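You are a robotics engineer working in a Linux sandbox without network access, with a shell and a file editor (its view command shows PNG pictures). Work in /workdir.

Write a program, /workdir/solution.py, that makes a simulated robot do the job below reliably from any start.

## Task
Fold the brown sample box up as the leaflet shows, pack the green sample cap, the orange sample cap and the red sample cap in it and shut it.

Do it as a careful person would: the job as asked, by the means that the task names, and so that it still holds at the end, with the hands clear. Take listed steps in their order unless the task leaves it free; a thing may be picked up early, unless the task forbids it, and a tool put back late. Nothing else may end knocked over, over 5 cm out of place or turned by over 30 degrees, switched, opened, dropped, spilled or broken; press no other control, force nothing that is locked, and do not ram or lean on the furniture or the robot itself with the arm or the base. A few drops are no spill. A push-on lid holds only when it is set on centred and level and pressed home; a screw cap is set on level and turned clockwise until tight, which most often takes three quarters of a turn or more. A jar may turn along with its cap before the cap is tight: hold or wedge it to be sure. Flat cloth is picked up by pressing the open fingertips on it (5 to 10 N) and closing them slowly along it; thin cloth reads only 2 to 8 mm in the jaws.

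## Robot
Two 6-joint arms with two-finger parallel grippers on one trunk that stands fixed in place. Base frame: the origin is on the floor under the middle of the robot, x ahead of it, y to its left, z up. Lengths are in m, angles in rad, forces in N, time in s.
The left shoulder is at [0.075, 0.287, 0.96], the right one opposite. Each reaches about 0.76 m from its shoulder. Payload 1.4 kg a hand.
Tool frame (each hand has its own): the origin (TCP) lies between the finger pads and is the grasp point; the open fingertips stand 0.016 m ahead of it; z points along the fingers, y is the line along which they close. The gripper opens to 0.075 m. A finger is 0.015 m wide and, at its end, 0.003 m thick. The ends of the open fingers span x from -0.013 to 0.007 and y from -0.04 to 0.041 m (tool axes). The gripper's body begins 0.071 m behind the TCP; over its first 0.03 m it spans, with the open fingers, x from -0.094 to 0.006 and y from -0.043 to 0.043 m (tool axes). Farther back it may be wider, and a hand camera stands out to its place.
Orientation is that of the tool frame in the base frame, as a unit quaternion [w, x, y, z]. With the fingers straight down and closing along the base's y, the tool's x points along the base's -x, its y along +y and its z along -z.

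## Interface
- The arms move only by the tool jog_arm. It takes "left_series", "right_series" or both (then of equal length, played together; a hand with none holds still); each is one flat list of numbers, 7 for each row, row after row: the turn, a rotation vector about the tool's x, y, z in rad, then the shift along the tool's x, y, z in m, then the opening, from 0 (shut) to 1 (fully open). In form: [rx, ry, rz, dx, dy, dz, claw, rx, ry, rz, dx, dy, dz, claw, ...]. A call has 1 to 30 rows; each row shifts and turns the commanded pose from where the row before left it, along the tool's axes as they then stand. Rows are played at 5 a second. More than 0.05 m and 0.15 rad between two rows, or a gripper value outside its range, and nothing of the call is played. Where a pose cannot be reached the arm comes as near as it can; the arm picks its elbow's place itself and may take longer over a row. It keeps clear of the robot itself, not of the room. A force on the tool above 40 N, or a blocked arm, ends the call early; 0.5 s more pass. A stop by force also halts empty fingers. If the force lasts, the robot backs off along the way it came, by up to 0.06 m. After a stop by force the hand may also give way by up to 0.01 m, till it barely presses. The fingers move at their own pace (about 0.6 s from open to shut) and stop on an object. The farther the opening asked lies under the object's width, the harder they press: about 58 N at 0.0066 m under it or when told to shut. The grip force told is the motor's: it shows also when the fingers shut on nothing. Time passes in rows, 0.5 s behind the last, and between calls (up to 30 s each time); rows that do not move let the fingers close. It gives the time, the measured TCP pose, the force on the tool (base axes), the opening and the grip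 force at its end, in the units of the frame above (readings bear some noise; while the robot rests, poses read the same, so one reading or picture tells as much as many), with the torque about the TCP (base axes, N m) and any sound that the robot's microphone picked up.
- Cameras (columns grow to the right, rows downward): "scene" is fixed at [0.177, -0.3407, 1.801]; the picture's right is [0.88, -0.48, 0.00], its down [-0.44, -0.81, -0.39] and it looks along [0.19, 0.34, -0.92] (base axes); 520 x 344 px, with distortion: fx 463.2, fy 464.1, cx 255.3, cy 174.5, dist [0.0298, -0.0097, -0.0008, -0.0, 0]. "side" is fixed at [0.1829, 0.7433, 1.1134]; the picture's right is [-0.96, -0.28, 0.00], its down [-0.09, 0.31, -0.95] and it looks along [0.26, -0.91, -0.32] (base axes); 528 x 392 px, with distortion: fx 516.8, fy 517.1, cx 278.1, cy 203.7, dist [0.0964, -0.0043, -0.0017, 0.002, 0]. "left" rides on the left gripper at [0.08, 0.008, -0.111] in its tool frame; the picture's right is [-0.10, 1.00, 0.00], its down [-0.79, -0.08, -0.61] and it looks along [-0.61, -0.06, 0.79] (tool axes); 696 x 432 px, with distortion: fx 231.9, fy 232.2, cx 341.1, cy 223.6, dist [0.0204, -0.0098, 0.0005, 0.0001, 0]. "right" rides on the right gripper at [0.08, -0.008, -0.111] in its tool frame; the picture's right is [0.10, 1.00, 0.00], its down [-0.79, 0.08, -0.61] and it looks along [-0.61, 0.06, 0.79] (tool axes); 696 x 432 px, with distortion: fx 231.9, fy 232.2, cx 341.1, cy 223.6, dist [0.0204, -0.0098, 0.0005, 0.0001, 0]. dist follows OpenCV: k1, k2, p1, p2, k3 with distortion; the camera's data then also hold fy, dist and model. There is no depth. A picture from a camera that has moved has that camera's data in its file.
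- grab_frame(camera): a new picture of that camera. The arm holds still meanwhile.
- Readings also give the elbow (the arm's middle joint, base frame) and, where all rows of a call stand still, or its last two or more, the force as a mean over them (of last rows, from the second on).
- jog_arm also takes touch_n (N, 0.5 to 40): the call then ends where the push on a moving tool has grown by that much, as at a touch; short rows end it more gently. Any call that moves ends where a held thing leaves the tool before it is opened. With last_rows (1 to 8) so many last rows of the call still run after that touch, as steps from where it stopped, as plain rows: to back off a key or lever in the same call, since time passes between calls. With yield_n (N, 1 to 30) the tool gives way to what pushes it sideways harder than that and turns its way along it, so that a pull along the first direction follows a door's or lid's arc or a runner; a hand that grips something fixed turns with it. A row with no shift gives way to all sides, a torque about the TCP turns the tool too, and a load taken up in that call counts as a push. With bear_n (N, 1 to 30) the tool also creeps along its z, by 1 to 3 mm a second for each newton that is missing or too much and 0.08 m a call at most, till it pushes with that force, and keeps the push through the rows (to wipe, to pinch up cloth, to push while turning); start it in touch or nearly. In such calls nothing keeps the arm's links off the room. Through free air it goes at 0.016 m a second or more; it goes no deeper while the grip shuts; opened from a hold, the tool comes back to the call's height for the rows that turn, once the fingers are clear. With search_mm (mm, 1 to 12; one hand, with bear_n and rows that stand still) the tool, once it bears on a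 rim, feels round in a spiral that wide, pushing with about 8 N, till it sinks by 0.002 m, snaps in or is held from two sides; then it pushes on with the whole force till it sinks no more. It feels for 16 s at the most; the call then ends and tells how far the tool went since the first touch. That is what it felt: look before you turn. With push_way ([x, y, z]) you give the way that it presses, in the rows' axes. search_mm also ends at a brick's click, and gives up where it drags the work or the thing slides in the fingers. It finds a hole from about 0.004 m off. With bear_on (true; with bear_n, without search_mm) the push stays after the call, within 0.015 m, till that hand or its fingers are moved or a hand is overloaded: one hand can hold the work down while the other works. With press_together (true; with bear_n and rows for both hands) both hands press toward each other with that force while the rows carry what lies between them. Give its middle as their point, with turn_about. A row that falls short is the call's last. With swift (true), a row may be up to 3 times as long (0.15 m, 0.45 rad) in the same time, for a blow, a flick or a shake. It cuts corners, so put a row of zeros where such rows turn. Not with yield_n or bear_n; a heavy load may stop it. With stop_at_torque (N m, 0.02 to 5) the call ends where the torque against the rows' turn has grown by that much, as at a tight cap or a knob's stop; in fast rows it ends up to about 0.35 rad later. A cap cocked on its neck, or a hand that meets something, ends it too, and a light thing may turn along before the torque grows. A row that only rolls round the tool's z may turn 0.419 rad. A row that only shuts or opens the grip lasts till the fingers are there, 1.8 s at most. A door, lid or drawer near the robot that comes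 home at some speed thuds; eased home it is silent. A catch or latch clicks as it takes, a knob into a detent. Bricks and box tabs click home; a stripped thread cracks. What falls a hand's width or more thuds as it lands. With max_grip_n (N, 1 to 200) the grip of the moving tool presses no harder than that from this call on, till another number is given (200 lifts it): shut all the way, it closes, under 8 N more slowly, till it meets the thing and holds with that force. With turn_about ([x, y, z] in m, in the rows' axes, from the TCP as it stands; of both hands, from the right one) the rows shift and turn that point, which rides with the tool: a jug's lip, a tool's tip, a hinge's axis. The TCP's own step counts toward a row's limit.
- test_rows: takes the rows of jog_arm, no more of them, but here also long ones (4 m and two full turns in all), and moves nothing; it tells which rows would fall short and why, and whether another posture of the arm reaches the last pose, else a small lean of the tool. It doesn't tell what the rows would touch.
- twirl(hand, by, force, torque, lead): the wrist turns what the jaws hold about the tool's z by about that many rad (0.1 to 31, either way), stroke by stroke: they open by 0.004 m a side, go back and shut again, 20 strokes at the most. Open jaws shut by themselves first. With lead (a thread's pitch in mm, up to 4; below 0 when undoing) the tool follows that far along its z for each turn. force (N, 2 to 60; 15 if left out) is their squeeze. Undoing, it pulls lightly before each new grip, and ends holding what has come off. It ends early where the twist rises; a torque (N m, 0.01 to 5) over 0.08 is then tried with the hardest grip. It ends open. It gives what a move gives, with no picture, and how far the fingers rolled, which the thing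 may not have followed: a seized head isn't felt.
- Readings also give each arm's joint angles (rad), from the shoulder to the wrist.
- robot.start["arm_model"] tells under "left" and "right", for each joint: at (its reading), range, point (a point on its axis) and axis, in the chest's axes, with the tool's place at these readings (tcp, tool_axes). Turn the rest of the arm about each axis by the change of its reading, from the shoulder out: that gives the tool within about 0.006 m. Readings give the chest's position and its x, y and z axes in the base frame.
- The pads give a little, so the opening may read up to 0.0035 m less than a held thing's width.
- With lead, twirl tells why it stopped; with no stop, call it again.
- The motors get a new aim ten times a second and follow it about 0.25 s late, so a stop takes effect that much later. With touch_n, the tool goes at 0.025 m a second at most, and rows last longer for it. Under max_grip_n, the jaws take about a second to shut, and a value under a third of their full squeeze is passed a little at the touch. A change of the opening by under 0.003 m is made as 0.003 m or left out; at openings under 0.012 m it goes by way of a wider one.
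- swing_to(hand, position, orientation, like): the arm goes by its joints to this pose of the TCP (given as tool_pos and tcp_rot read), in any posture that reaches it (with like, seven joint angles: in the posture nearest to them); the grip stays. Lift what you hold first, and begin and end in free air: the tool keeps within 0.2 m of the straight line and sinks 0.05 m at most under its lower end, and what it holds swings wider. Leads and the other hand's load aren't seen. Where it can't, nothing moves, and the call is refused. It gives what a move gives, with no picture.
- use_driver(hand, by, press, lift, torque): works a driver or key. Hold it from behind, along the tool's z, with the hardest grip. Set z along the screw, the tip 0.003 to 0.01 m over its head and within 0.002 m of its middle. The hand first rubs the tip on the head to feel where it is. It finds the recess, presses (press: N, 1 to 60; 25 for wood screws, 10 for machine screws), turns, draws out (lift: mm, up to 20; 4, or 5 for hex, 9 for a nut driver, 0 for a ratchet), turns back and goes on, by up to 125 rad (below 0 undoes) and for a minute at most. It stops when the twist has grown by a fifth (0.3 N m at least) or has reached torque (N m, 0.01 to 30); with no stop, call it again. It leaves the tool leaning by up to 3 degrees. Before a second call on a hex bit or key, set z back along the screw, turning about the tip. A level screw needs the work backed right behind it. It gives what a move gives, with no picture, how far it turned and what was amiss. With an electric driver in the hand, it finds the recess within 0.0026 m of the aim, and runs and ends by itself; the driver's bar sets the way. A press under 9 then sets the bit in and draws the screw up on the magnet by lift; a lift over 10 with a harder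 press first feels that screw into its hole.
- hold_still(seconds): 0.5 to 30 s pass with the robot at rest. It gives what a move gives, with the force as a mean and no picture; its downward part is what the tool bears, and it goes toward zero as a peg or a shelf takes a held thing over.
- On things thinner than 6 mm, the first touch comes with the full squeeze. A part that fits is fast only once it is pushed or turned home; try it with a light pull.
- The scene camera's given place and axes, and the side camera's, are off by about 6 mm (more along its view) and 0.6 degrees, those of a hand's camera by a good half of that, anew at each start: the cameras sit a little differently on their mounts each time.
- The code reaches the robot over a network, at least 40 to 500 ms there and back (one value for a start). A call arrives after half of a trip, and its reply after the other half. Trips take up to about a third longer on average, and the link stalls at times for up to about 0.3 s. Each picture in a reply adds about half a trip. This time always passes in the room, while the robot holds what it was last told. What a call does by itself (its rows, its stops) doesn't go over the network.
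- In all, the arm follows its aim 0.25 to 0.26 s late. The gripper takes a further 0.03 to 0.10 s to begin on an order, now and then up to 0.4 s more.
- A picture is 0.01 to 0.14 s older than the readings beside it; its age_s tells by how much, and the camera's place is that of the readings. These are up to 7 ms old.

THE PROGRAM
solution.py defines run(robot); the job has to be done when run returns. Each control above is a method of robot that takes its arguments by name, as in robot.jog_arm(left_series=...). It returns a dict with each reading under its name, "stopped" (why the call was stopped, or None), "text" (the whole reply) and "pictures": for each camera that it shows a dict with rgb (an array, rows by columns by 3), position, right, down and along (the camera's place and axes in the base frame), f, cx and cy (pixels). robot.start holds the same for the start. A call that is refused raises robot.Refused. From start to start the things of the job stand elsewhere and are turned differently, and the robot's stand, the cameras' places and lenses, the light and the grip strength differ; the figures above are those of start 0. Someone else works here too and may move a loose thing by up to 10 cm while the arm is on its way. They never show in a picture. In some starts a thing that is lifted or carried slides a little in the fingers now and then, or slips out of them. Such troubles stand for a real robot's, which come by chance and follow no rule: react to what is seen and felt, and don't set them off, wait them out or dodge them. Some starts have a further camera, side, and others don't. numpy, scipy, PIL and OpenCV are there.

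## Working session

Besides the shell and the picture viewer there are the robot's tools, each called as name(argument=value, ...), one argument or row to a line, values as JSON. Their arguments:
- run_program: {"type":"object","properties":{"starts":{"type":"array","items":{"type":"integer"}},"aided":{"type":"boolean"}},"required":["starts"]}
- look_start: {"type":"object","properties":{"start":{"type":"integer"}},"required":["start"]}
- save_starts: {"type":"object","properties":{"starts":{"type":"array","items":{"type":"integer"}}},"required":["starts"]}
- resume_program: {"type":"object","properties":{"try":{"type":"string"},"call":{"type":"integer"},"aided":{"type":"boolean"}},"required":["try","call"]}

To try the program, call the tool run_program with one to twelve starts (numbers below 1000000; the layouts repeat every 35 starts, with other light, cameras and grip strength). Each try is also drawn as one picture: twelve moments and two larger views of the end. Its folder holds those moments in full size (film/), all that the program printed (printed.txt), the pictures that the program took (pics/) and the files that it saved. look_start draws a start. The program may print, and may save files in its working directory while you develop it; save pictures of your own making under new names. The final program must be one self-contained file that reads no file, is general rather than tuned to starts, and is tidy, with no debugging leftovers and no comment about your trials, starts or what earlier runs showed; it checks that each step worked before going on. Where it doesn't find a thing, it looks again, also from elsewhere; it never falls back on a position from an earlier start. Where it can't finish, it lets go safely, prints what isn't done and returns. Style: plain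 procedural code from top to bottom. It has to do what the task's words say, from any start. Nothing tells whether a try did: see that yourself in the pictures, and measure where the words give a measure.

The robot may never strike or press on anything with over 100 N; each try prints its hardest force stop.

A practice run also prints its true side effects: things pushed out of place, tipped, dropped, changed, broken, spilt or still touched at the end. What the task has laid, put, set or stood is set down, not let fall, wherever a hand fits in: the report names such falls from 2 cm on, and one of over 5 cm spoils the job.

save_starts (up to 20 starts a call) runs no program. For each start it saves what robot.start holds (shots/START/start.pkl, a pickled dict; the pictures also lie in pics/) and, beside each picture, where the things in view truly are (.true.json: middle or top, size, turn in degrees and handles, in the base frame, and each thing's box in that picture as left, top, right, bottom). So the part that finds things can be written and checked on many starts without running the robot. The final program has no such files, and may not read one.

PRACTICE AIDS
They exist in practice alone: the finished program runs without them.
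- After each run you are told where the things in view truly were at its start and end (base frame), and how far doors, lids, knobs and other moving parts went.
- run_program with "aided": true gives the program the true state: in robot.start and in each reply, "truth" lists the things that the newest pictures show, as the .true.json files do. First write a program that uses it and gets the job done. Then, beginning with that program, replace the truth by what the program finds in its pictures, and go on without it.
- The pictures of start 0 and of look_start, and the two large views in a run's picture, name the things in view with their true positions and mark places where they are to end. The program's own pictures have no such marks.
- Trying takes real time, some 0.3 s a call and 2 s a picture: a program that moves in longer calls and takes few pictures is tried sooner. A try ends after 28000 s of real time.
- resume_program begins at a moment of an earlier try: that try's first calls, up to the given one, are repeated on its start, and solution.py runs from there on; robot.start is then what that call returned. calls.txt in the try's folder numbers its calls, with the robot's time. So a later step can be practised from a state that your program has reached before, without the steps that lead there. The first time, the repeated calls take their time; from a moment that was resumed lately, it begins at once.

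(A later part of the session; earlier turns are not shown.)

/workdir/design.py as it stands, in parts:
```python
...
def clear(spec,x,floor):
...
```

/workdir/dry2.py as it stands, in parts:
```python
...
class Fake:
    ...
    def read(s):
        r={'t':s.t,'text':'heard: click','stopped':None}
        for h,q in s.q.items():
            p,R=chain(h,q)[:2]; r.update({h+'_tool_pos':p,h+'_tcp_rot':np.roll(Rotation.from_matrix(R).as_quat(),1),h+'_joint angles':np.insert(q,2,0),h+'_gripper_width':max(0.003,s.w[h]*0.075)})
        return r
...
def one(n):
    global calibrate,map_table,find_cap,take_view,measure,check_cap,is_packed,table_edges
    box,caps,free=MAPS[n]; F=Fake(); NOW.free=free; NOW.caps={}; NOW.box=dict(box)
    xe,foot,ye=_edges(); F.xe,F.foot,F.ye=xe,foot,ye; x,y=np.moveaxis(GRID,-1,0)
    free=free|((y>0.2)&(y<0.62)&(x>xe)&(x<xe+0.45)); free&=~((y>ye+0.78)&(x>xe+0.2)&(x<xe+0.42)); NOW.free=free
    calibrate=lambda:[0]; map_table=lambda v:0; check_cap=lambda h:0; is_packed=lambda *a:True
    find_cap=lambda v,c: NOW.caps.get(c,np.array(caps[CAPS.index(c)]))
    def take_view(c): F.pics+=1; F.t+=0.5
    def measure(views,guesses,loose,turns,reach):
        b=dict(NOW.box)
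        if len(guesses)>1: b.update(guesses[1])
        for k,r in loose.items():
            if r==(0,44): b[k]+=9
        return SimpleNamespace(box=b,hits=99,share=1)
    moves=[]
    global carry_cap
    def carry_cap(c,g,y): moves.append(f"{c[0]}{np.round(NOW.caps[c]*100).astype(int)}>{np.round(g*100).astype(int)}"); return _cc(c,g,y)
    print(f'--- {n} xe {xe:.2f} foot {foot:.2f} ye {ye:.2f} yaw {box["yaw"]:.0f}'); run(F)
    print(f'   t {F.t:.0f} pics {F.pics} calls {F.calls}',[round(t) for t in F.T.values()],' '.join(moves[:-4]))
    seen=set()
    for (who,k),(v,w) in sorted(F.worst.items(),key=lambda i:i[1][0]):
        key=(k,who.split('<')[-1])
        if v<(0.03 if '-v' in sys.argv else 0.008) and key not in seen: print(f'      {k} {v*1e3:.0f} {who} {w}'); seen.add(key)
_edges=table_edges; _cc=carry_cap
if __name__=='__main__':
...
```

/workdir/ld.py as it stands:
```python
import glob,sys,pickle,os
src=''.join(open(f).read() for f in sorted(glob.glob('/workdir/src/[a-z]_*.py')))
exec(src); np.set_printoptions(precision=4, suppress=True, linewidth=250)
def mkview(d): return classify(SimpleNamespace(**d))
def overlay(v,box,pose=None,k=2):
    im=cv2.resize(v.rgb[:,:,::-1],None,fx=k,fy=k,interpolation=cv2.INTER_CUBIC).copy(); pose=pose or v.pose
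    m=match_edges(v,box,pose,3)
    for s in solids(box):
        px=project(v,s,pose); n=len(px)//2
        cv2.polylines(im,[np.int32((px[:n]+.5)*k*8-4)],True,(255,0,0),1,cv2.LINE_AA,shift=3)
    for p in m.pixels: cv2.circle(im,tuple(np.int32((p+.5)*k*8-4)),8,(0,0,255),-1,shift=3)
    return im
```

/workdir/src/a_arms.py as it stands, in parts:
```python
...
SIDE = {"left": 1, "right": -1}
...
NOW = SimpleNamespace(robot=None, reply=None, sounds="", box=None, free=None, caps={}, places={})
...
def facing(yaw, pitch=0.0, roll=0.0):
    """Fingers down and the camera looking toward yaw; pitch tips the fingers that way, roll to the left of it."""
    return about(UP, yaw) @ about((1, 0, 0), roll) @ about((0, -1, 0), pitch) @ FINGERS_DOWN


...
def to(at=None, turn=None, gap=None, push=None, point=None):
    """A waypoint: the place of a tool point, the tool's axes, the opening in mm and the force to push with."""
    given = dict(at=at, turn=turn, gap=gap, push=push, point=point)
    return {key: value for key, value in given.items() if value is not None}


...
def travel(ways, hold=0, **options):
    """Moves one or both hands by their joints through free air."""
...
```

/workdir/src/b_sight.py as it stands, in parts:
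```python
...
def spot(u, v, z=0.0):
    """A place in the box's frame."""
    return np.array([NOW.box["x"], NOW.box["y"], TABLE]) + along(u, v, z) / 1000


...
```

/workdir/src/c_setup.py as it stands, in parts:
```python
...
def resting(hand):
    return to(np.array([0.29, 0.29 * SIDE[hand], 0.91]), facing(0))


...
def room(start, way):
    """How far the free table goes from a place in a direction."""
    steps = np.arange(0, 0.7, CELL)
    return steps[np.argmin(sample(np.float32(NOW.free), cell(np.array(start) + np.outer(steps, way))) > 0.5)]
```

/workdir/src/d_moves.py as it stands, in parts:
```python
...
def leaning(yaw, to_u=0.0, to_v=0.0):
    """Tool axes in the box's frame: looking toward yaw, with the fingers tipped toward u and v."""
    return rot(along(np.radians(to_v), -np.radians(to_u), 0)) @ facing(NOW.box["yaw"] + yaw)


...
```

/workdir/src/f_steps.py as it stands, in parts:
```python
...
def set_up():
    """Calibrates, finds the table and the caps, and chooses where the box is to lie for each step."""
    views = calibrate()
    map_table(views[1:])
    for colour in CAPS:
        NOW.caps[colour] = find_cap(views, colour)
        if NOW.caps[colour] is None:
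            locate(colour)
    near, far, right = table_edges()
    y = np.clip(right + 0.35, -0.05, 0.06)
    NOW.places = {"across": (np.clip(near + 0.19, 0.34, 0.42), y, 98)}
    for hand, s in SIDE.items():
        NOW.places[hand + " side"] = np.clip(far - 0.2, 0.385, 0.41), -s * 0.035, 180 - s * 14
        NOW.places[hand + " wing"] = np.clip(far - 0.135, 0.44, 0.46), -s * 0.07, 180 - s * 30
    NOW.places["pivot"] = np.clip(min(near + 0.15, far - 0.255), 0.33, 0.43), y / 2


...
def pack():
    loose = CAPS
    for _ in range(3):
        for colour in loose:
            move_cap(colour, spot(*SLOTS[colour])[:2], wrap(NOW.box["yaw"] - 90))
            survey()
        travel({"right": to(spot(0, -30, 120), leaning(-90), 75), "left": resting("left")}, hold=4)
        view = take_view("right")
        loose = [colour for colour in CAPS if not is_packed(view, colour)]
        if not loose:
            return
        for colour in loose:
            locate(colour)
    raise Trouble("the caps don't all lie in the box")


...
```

View /workdir/v/a.png

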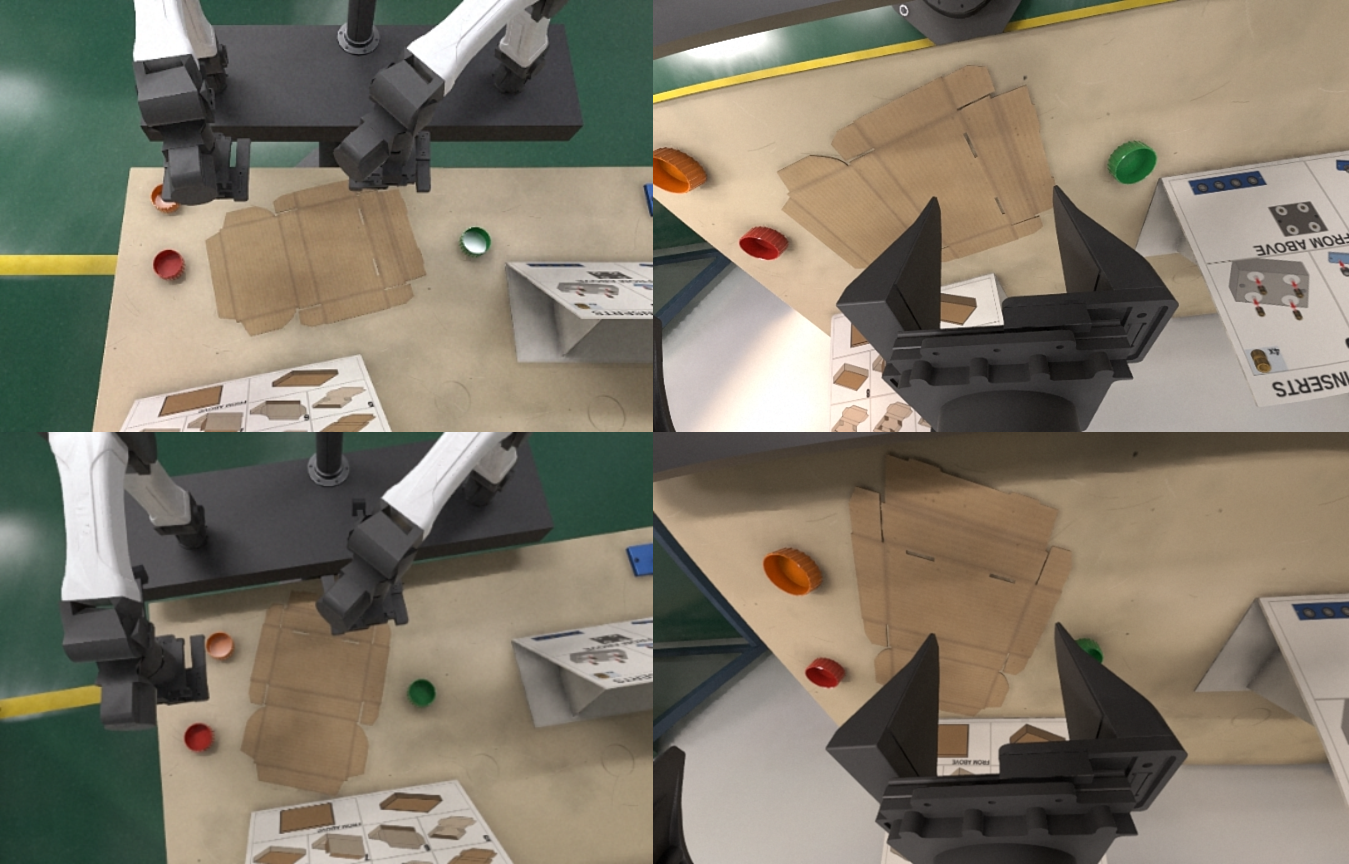

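```bash
cd /workdir && python3 - <<'EOF'
p='/workdir/src/f_steps.py'; s=open(p).read()
s=s.replace('''    for hand, s in SIDE.items():
        NOW.places[hand + " side"] = np.clip(far - 0.2, 0.385, 0.41), -s * 0.035, 180 - s * 14
        NOW.places[hand + " wing"] = np.clip(far - 0.135, 0.44, 0.46), -s * 0.07, 180 - s * 30
''','''    cramped = np.clip(0.325 - min(room((x, 0), (0, 1)) for x in (0.36, 0.4, 0.44)), 0, 0.03)
    for hand, s in SIDE.items():
        shift = cramped if hand == "left" else 0
        NOW.places[hand + " side"] = np.clip(far - 0.2, 0.395, 0.41), -s * 0.035 - shift, 180 - s * 14
        NOW.places[hand + " wing"] = np.clip(far - 0.135, 0.44, 0.46) - shift, -s * 0.07 - shift, 180 - s * 30
''')
s=s.replace('travel({"right": to(spot(0, -30, 120), leaning(-90), 75), "left": resting("left")}, hold=4)','travel({"right": to(spot(0, -10, 110), facing(NOW.box["yaw"] - 90, 12), 75), "left": resting("left")}, hold=4)')
open(p,'w').write(s)
p='/workdir/dry2.py'; s=open(p).read()
s=s.replace("_edges=table_edges;","""OPT=[]; _fr=first_reachable
def first_reachable(h,o,p):
    r=_fr(h,o,p); t=f"{sys._getframe(1).f_code.co_name[:6]}{h[0]}{r:.0f}"
    if not OPT or OPT[-1]!=t: OPT.append(t)
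    return r
_edges=table_edges;""")
s=s.replace("    seen=set()\n","    seen={('box','shut')}; print('  ',' '.join(OPT).replace('pinch','p').replace('fold_e','e').replace('fold','f')); OPT.clear()\n")
open(p,'w').write(s)
EOF
(python3 dry2.py $(seq 0 17) > v/d1.txt 2>&1 &  python3 dry2.py $(seq 18 34) > v/d2.txt 2>&1; wait); cat v/d1.txt v/d2.txt | grep -v "^The box" | sed 's/calls [0-9]* \[[^]]*\]//'
```

```text
--- 0 xe 0.19 foot 0.66 ye -0.39 yaw 2
   t 1196 pics 98  g[31 23]>[26 40] o[ 52 -22]>[ 24 -34] r[ 35 -22]>[ 58 -34]
   pr0 fr14 pl0 fl14 er0 er12 el0 el12 pr0 pl0 fl8 pr0 fr8 pl0 fl8
--- 1 xe 0.15 foot 0.64 ye -0.34 yaw 38
   t 1144 pics 92  g[25 27]>[20 45] o[ 53 -18]>[ 54 -30] r[ 39 -27]>[ 23 -27]
   pr0 fr14 pl0 fl14 er0 er12 el0 el12 pr0 pl0 fl8 pr0 fr8 pl0 fl8
      caps -4 fork<raise_front<fold_front r[ 35 -12  74]
      plate 1 push_lid_upright<raise_lid<fold_back l[31 20 76]
--- 2 xe 0.20 foot 0.60 ye -0.49 yaw -76
   t 1104 pics 90  g[37 23]>[27 40]
   pr0 fr14 pl4 fl20 er0 er15 el0 el12 pr0 pl0 fl8 pr0 fr8 pl0 fl8
      leafL -17 fork<fold<stand_up<fold_wings l[36 20 74]
      leafL -9 hover<fork<fold<stand_up l[35 22 75]
      leafL 2 drag_stroke<fold_sides l[39  0 78] r[ 39 -18  78]
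      leafL 4 push_lid_upright<raise_lid<fold_back l[36 14 76]
      leafL 7 come<hover<fork<fold l[35 22 80] r[ 29 -29  91]
--- 3 xe 0.15 foot 0.63 ye -0.38 yaw -1
   t 1162 pics 94  g[32 28]>[22 41] o[ 22 -24]>[ 54 -34] r[ 37 -28]>[ 23 -32]
   pr0 fr14 pl0 fl14 er0 er12 el0 el12 pr0 pl0 fl8 pr0 fr8 pl0 fl8
      caps 2 fork<raise_front<fold_front r[ 35 -17  74]
      plate 2 push_lid_upright<raise_lid<fold_back l[31 16 76]
--- 4 xe 0.24 foot 0.72 ye -0.34 yaw 9
   t 1193 pics 98  g[42 37]>[32 46] o[ 62 -12]>[ 62 -28] r[ 48 -17]>[ 29 -29]
   pr0 fr14 pl6 fl20 er0 er18 el0 el12 pr0 pl0 fl8 pr0 fr8 pl0 fl8
--- 5 xe 0.19 foot 0.67 ye -0.34 yaw -8
   t 1156 pics 94  g[40 30]>[26 46] o[ 36 -15]>[ 24 -28] r[ 38 -26]>[ 58 -28]
   pr0 fr14 pl6 fl20 er0 er18 el0 el12 pr0 pl0 fl8 pr0 fr8 pl0 fl8
--- 6 xe 0.20 foot 0.69 ye -0.38 yaw -41
   t 1180 pics 96  g[33 31]>[27 41] o[ 29 -22]>[ 24 -29] r[ 38 -23]>[ 58 -34]
   pr0 fr14 pl6 fl20 er0 er18 el0 el12 pr0 pl0 fl8 pr0 fr8 pl0 fl8
      caps 2 fork<raise_front<fold_front r[ 39 -17  74]
--- 7 xe 0.30 foot 0.73 ye -0.34 yaw -80
   t 1162 pics 94  g[50 37]>[37 47] o[ 36 -16]>[ 62 -28] r[ 45 -27]>[ 51 -29]
   pr0 fr14 pl0 fl14 er0 er12 el0 el12 pr0 pl0 fl8 pr0 fr8 pl0 fl8
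--- 8 xe 0.14 foot 0.62 ye -0.34 yaw -111
   t 1147 pics 91  g[24 33]>[20 45] o[ 52 -11]>[ 59 -29] r[ 38 -23]>[ 23 -27] r[ 23 -27]>[ 20 -21]
   pr0 fr14 pl0 fl14 er0 er12 el0 el12 pr0 pl0 fl8 pr0 fr8 pl0 fl8
      caps -8 fork<raise_front<fold_front r[ 35 -13  74]
      plate 1 push_lid_upright<raise_lid<fold_back l[31 20 76]
      plate 2 carry_cap<carry_cap<move_cap<pack r[ 20 -21  75]
      plate 2 carry_cap<carry_cap<move_cap<clear_way r[ 23 -27  75]
--- 9 xe 0.20 foot 0.62 ye -0.34 yaw 55
   t 1167 pics 93  g[31 24]>[25 45] o[ 27 -20]>[ 26 -29] r[ 46 -26]>[ 48 -29] r[ 48 -29]>[ 24 -21]
   pr0 fr14 pl0 fl14 er0 er12 el0 el12 pr0 pl0 fl8 pr0 fr8 pl0 fl8
      caps -6 fork<raise_front<fold_front r[ 39 -12  74]
--- 10 xe 0.24 foot 0.72 ye -0.34 yaw 25
   t 1193 pics 98  g[34 28]>[31 46] o[ 44 -19]>[ 62 -28] r[ 53 -19]>[ 29 -29]
   pr0 fr14 pl0 fl14 er0 er12 el0 el12 pr0 pl0 fl8 pr0 fr8 pl0 fl8
      caps 7 fork<fold<stand_up<fold_wings r[ 37 -12  74]
--- 11 xe 0.23 foot 0.73 ye -0.49 yaw 163
green cap: the green cap is out of reach
green cap: the green cap is out of reach
green cap: the green cap is out of reach
green cap: the green cap is out of reach
green cap: the green cap is out of reach
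green cap: the green cap is out of reach
Stopped: couldn't move the green cap. Not done: the back wall, packing the caps, shutting the lid.
   t 951 pics 93  g[38 21]>[30 40] o[ 35 -27]>[ 29 -39] r[ 46 -37]>[ 46 -40] g[30 40]>[ 44 -18] g[30 40]>[ 44 -18]
   pr0 fr14 pl6 fl20 er0 er18 el0 el12 pr0 pl0 fl8 pr0 fr8 pl0 fl8
      leafL -17 fork<fold<stand_up<fold_wings l[39 20 74]
      leafL -9 hover<fork<fold<stand_up l[39 22 75]
      leafL 7 come<hover<fork<fold l[39 22 80] r[ 29 -29  91]
--- 12 xe 0.20 foot 0.69 ye -0.28 yaw -17
   t 1161 pics 93  g[42 44]>[27 51] o[36 -9]>[ 62 -23] r[ 46 -11]>[ 28 -24] r[ 28 -24]>[ 26 -24]
   pr0 fr14 pl6 fl20 er0 er18 el0 el12 pr2 pl0 fl8 pr0 fr8 pl0 fl8
--- 13 xe 0.19 foot 0.68 ye -0.39 yaw -6
   t 1191 pics 98  g[34 28]>[26 41] o[ 40 -29]>[ 58 -34] r[ 28 -32]>[ 25 -32]
   pr0 fr14 pl6 fl20 er0 er18 el0 el12 pr0 pl0 fl8 pr0 fr8 pl0 fl8
      caps 5 fork<raise_front<fold_front r[ 38 -17  74]
--- 14 xe 0.16 foot 0.61 ye -0.44 yaw -20
   t 1140 pics 92  g[44 12]>[23 40] o[ 27 -29]>[ 22 -38] r[ 46 -35]>[ 40 -40]
   pr0 fr14 pl0 fl14 er0 er12 el0 el12 pr0 pl0 fl8 pr0 fr8 pl0 fl8
      leafL -8 hover<fork<fold<stand_up l[32 22 75]
      leafL -8 fork<fold<stand_up<fold_wings l[32 20 74]
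--- 15 xe 0.24 foot 0.71 ye -0.38 yaw 165
   t 1134 pics 90  g[42 34]>[32 42] o[ 55 -19]>[ 29 -34] r[ 32 -22]>[ 62 -33]
   pr0 fr14 pl0 fl14 er0 er12 el0 el12 pr0 pl0 fl8 pr0 fr8 pl0 fl8
      plate 7 drag_stroke<fold_sides l[33 11 74] r[38 -7 74]
--- 16 xe 0.15 foot 0.62 ye -0.39 yaw 16
   t 1159 pics 94  g[32 26]>[22 41] o[ 25 -23]>[ 54 -34] r[ 42 -25]>[ 63 -34]
   pr0 fr14 pl0 fl14 er0 er12 el0 el12 pr0 pl0 fl8 pr0 fr8 pl0 fl8
      plate -28 carry_cap<carry_cap<move_cap<pack r[29 -6 75]
      leafB -5 carry_cap<carry_cap<move_cap<pack r[ 63 -34  75]
      leafB -3 carry_cap<carry_cap<move_cap<clear_way r[ 63 -34  83]
      plate 2 push_lid_upright<raise_lid<fold_back l[31 16 76]
--- 17 xe 0.19 foot 0.68 ye -0.40 yaw -9
   t 1194 pics 98  g[40 20]>[26 40] o[ 52 -23]>[ 24 -35] r[ 33 -29]>[ 58 -35]
   pr0 fr14 pl0 fl14 er0 er12 el0 el12 pr0 pl0 fl8 pr0 fr8 pl0 fl8
--- 18 xe 0.26 foot 0.79 ye -0.44 yaw -130
green cap: the green cap is out of reach
green cap: the green cap is out of reach
green cap: the green cap is out of reach
green cap: the green cap is out of reach
green cap: the green cap is out of reach
green cap: the green cap is out of reach
Stopped: couldn't move the green cap. Not done: the back wall, packing the caps, shutting the lid.
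   t 953 pics 93  g[45 34]>[33 40] o[ 55 -15]>[ 47 -40] r[ 35 -32]>[ 55 -39] g[33 40]>[ 44 -18] g[33 40]>[ 44 -18]
   pr0 fr14 pl6 fl20 er0 er18 el0 el12 pr0 pl0 fl8 pr0 fr8 pl0 fl8
      leafL 4 carry_cap<carry_cap<move_cap<clear_way l[45 34 75]
--- 19 xe 0.18 foot 0.59 ye -0.34 yaw -11
   t 1159 pics 94  g[43 30]>[50 31] o[ 28 -11]>[ 26 -29] r[ 39 -14]>[ 43 -29]
   pr0 fr14 pl0 fl14 er0 er12 el0 el12 pr0 pl0 fl8 pr0 fr8 pl0 fl8
      caps 5 fork<raise_front<fold_front r[ 38 -12  74]
--- 20 xe 0.28 foot 0.78 ye -0.49 yaw -150
green cap: the green cap is out of reach
green cap: the green cap is out of reach
green cap: the green cap is out of reach
green cap: the green cap is out of reach
green cap: the green cap is out of reach
green cap: the green cap is out of reach
Stopped: couldn't move the green cap. Not done: the back wall, packing the caps, shutting the lid.
   t 903 pics 88  g[50 20]>[36 40] r[ 44 -30]>[ 46 -40] g[36 40]>[ 44 -18] g[36 40]>[ 44 -18]
   pr0 fr14 pl0 fl14 er0 er12 el0 el12 pr0 pl0 fl8 pr0 fr8 pl0 fl8
--- 21 xe 0.15 foot 0.62 ye -0.39 yaw 13
   t 1173 pics 95  g[33 30]>[22 41] o[ 26 -19]>[ 54 -34] r[ 43 -22]>[ 45 -34] r[ 45 -34]>[ 20 -21]
   pr0 fr14 pl0 fl14 er0 er12 el0 el12 pr0 pl0 fl8 pr0 fr8 pl0 fl8
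      plate 2 push_lid_upright<raise_lid<fold_back l[31 16 76]
      plate 2 carry_cap<carry_cap<move_cap<pack r[ 20 -21  75]
      plate 4 carry_cap<carry_cap<move_cap<clear_way r[ 20 -21  75]
--- 22 xe 0.24 foot 0.74 ye -0.43 yaw 3
green cap: the green cap is out of reach
green cap: the green cap is out of reach
green cap: the green cap is out of reach
green cap: the green cap is out of reach
green cap: the green cap is out of reach
green cap: the green cap is out of reach
Stopped: couldn't move the green cap. Not done: the back wall, packing the caps, shutting the lid.
   t 986 pics 97  g[49 24]>[32 40] o[ 54 -25]>[ 30 -39] r[ 30 -28]>[ 55 -38] g[32 40]>[ 44 -18] g[32 40]>[ 44 -18]
   pr0 fr14 pl0 fl14 er0 er12 el0 el12 pr0 pl0 fl8 pr0 fr8 pl0 fl8
--- 23 xe 0.25 foot 0.74 ye -0.29 yaw 1
   t 1156 pics 94  g[46 32]>[30 50] o[ 48 -11]>[ 62 -24] r[ 34 -21]>[ 30 -24]
   pr0 fr14 pl0 fl14 er0 er12 el0 el12 pr8 pl0 fl8 pr0 fr8 pl0 fl8
      caps 0 fork<fold<stand_up<fold_wings r[ 37 -12  74]
      caps 1 fork<fold<stand_up<fold_sides r[42 -9 74]
--- 24 xe 0.29 foot 0.78 ye -0.44 yaw -8
green cap: the green cap is out of reach
green cap: the green cap is out of reach
green cap: the green cap is out of reach
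green cap: the green cap is out of reach
green cap: the green cap is out of reach
green cap: the green cap is out of reach
Stopped: couldn't move the green cap. Not done: the back wall, packing the caps, shutting the lid.
   t 965 pics 96  g[41 21]>[36 40] r[ 55 -31]>[ 49 -39] g[36 40]>[ 44 -18] g[36 40]>[ 44 -18]
   pr0 fr14 pl6 fl20 er0 er18 el0 el12 pr0 pl0 fl8 pr0 fr8 pl0 fl8
--- 25 xe 0.24 foot 0.75 ye -0.44 yaw 47
green cap: the green cap is out of reach
green cap: the green cap is out of reach
green cap: the green cap is out of reach
green cap: the green cap is out of reach
green cap: the green cap is out of reach
green cap: the green cap is out of reach
Stopped: couldn't move the green cap. Not done: the back wall, packing the caps, shutting the lid.
   t 966 pics 95  g[36 21]>[31 40] o[ 58 -23]>[ 29 -38] r[ 34 -28]>[ 49 -39] g[31 40]>[ 44 -18] g[31 40]>[ 44 -18]
   pr0 fr14 pl6 fl20 er0 er18 el0 el12 pr0 pl0 fl8 pr0 fr8 pl0 fl8
      leafL 3 fork<fold<stand_up<fold_wings l[39 20 74]
      leafL 5 hover<fork<fold<stand_up l[39 22 75]
--- 26 xe 0.24 foot 0.74 ye -0.44 yaw -18
green cap: the green cap is out of reach
green cap: the green cap is out of reach
green cap: the green cap is out of reach
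green cap: the green cap is out of reach
green cap: the green cap is out of reach
green cap: the green cap is out of reach
Stopped: couldn't move the green cap. Not done: the back wall, packing the caps, shutting the lid.
   t 967 pics 95  g[42 24]>[31 40] o[ 46 -18]>[ 29 -38] r[ 46 -35]>[ 49 -39] g[31 40]>[ 44 -18] g[31 40]>[ 44 -18]
   pr0 fr14 pl0 fl14 er0 er12 el0 el12 pr0 pl0 fl8 pr0 fr8 pl0 fl8
      leafL 3 fork<fold<stand_up<fold_wings l[39 20 74]
      leafL 5 hover<fork<fold<stand_up l[39 22 75]
--- 27 xe 0.20 foot 0.70 ye -0.44 yaw -154
   t 1131 pics 90  g[40 21]>[27 40] o[ 37 -26]>[ 49 -39] r[ 28 -33]>[ 24 -35]
   pr0 fr14 pl0 fl14 er0 er12 el0 el12 pr0 pl0 fl8 pr0 fr8 pl0 fl8
      leafL -7 hover<fork<fold<stand_up l[35 22 75]
      leafL -6 fork<fold<stand_up<fold_wings l[36 20 74]
--- 28 xe 0.24 foot 0.72 ye -0.29 yaw 19
   t 1157 pics 94  g[42 36]>[29 50] o[ 56 -10]>[ 62 -24] r[ 31 -11]>[ 29 -24]
   pr0 fr14 pl0 fl14 er0 er12 el0 el12 pr8 pl0 fl8 pr0 fr8 pl0 fl8
      caps 1 fork<fold<stand_up<fold_sides r[42 -9 74]
      caps 3 fork<fold<stand_up<fold_wings r[ 37 -12  74]
--- 29 xe 0.24 foot 0.74 ye -0.50 yaw 39
green cap: the green cap is out of reach
green cap: the green cap is out of reach
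green cap: the green cap is out of reach
green cap: the green cap is out of reach
green cap: the green cap is out of reach
green cap: the green cap is out of reach
Stopped: couldn't move the green cap. Not done: the back wall, packing the caps, shutting the lid.
   t 963 pics 96  g[48 22]>[31 40] o[ 32 -30]>[ 29 -38] g[31 40]>[ 44 -18] g[31 40]>[ 44 -18]
   pr0 fr14 pl6 fl20 er0 er18 el0 el12 pr0 pl0 fl8 pr0 fr8 pl0 fl8
      leafL -8 fork<fold<stand_up<fold_wings l[39 20 74]
      leafL 1 hover<fork<fold<stand_up l[39 22 75]
      leafL 5 come<carry_cap<carry_cap<move_cap l[48 22 83] r[ 29 -29  91]
--- 30 xe 0.15 foot 0.70 ye -0.34 yaw -15
   t 1143 pics 92  g[41 28]>[48 32] o[ 34 -19]>[ 61 -28] r[ 56 -21]>[ 52 -29]
   pr0 fr14 pl0 fl14 er0 er12 el0 el12 pr0 pl0 fl8 pr0 fr8 pl0 fl8
      plate 3 push_lid_upright<raise_lid<fold_back l[31 21 76]
--- 31 xe 0.29 foot 0.78 ye -0.44 yaw 31
green cap: the green cap is out of reach
green cap: the green cap is out of reach
green cap: the green cap is out of reach
green cap: the green cap is out of reach
green cap: the green cap is out of reach
green cap: the green cap is out of reach
Stopped: couldn't move the green cap. Not done: the back wall, packing the caps, shutting the lid.
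   t 981 pics 97  g[41 22]>[36 40] o[ 41 -25]>[ 49 -39] r[ 51 -26]>[ 58 -38] g[36 40]>[ 44 -18] g[36 40]>[ 44 -18]
   pr0 fr14 pl6 fl20 er0 er18 el0 el12 pr0 pl0 fl8 pr0 fr8 pl0 fl8
--- 32 xe 0.29 foot 0.77 ye -0.44 yaw -27
green cap: the green cap is out of reach
green cap: the green cap is out of reach
green cap: the green cap is out of reach
green cap: the green cap is out of reach
green cap: the green cap is out of reach
green cap: the green cap is out of reach
Stopped: couldn't move the green cap. Not done: the back wall, packing the caps, shutting the lid.
   t 966 pics 95  g[40 18]>[36 40] o[ 41 -33]>[ 46 -39] r[ 54 -34]>[ 60 -39] g[36 40]>[ 44 -18] g[36 40]>[ 44 -18]
   pr0 fr14 pl0 fl14 er0 er12 el0 el12 pr0 pl0 fl8 pr0 fr8 pl0 fl8
--- 33 xe 0.19 foot 0.73 ye -0.44 yaw -4
   t 1171 pics 97  g[44 27]>[26 40] r[ 35 -33]>[ 47 -39]
   pr0 fr14 pl0 fl14 er0 er12 el0 el12 pr0 pl0 fl8 pr0 fr8 pl0 fl8
      leafL -7 hover<fork<fold<stand_up l[35 22 75]
      leafL -6 fork<fold<stand_up<fold_wings l[35 20 74]
--- 34 xe 0.29 foot 0.77 ye -0.39 yaw 20
green cap: the green cap is out of reach
green cap: the green cap is out of reach
green cap: the green cap is out of reach
green cap: the green cap is out of reach
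green cap: the green cap is out of reach
green cap: the green cap is out of reach
Stopped: couldn't move the green cap. Not done: the back wall, packing the caps, shutting the lid.
   t 982 pics 97  g[52 29]>[36 41] o[ 55 -24]>[ 62 -26] r[ 44 -30]>[ 60 -34] g[36 41]>[ 44 -17] g[36 41]>[ 44 -17]
   pr0 fr14 pl0 fl14 er0 er12 el0 el12 pr0 pl0 fl8 pr0 fr8 pl0 fl8
```

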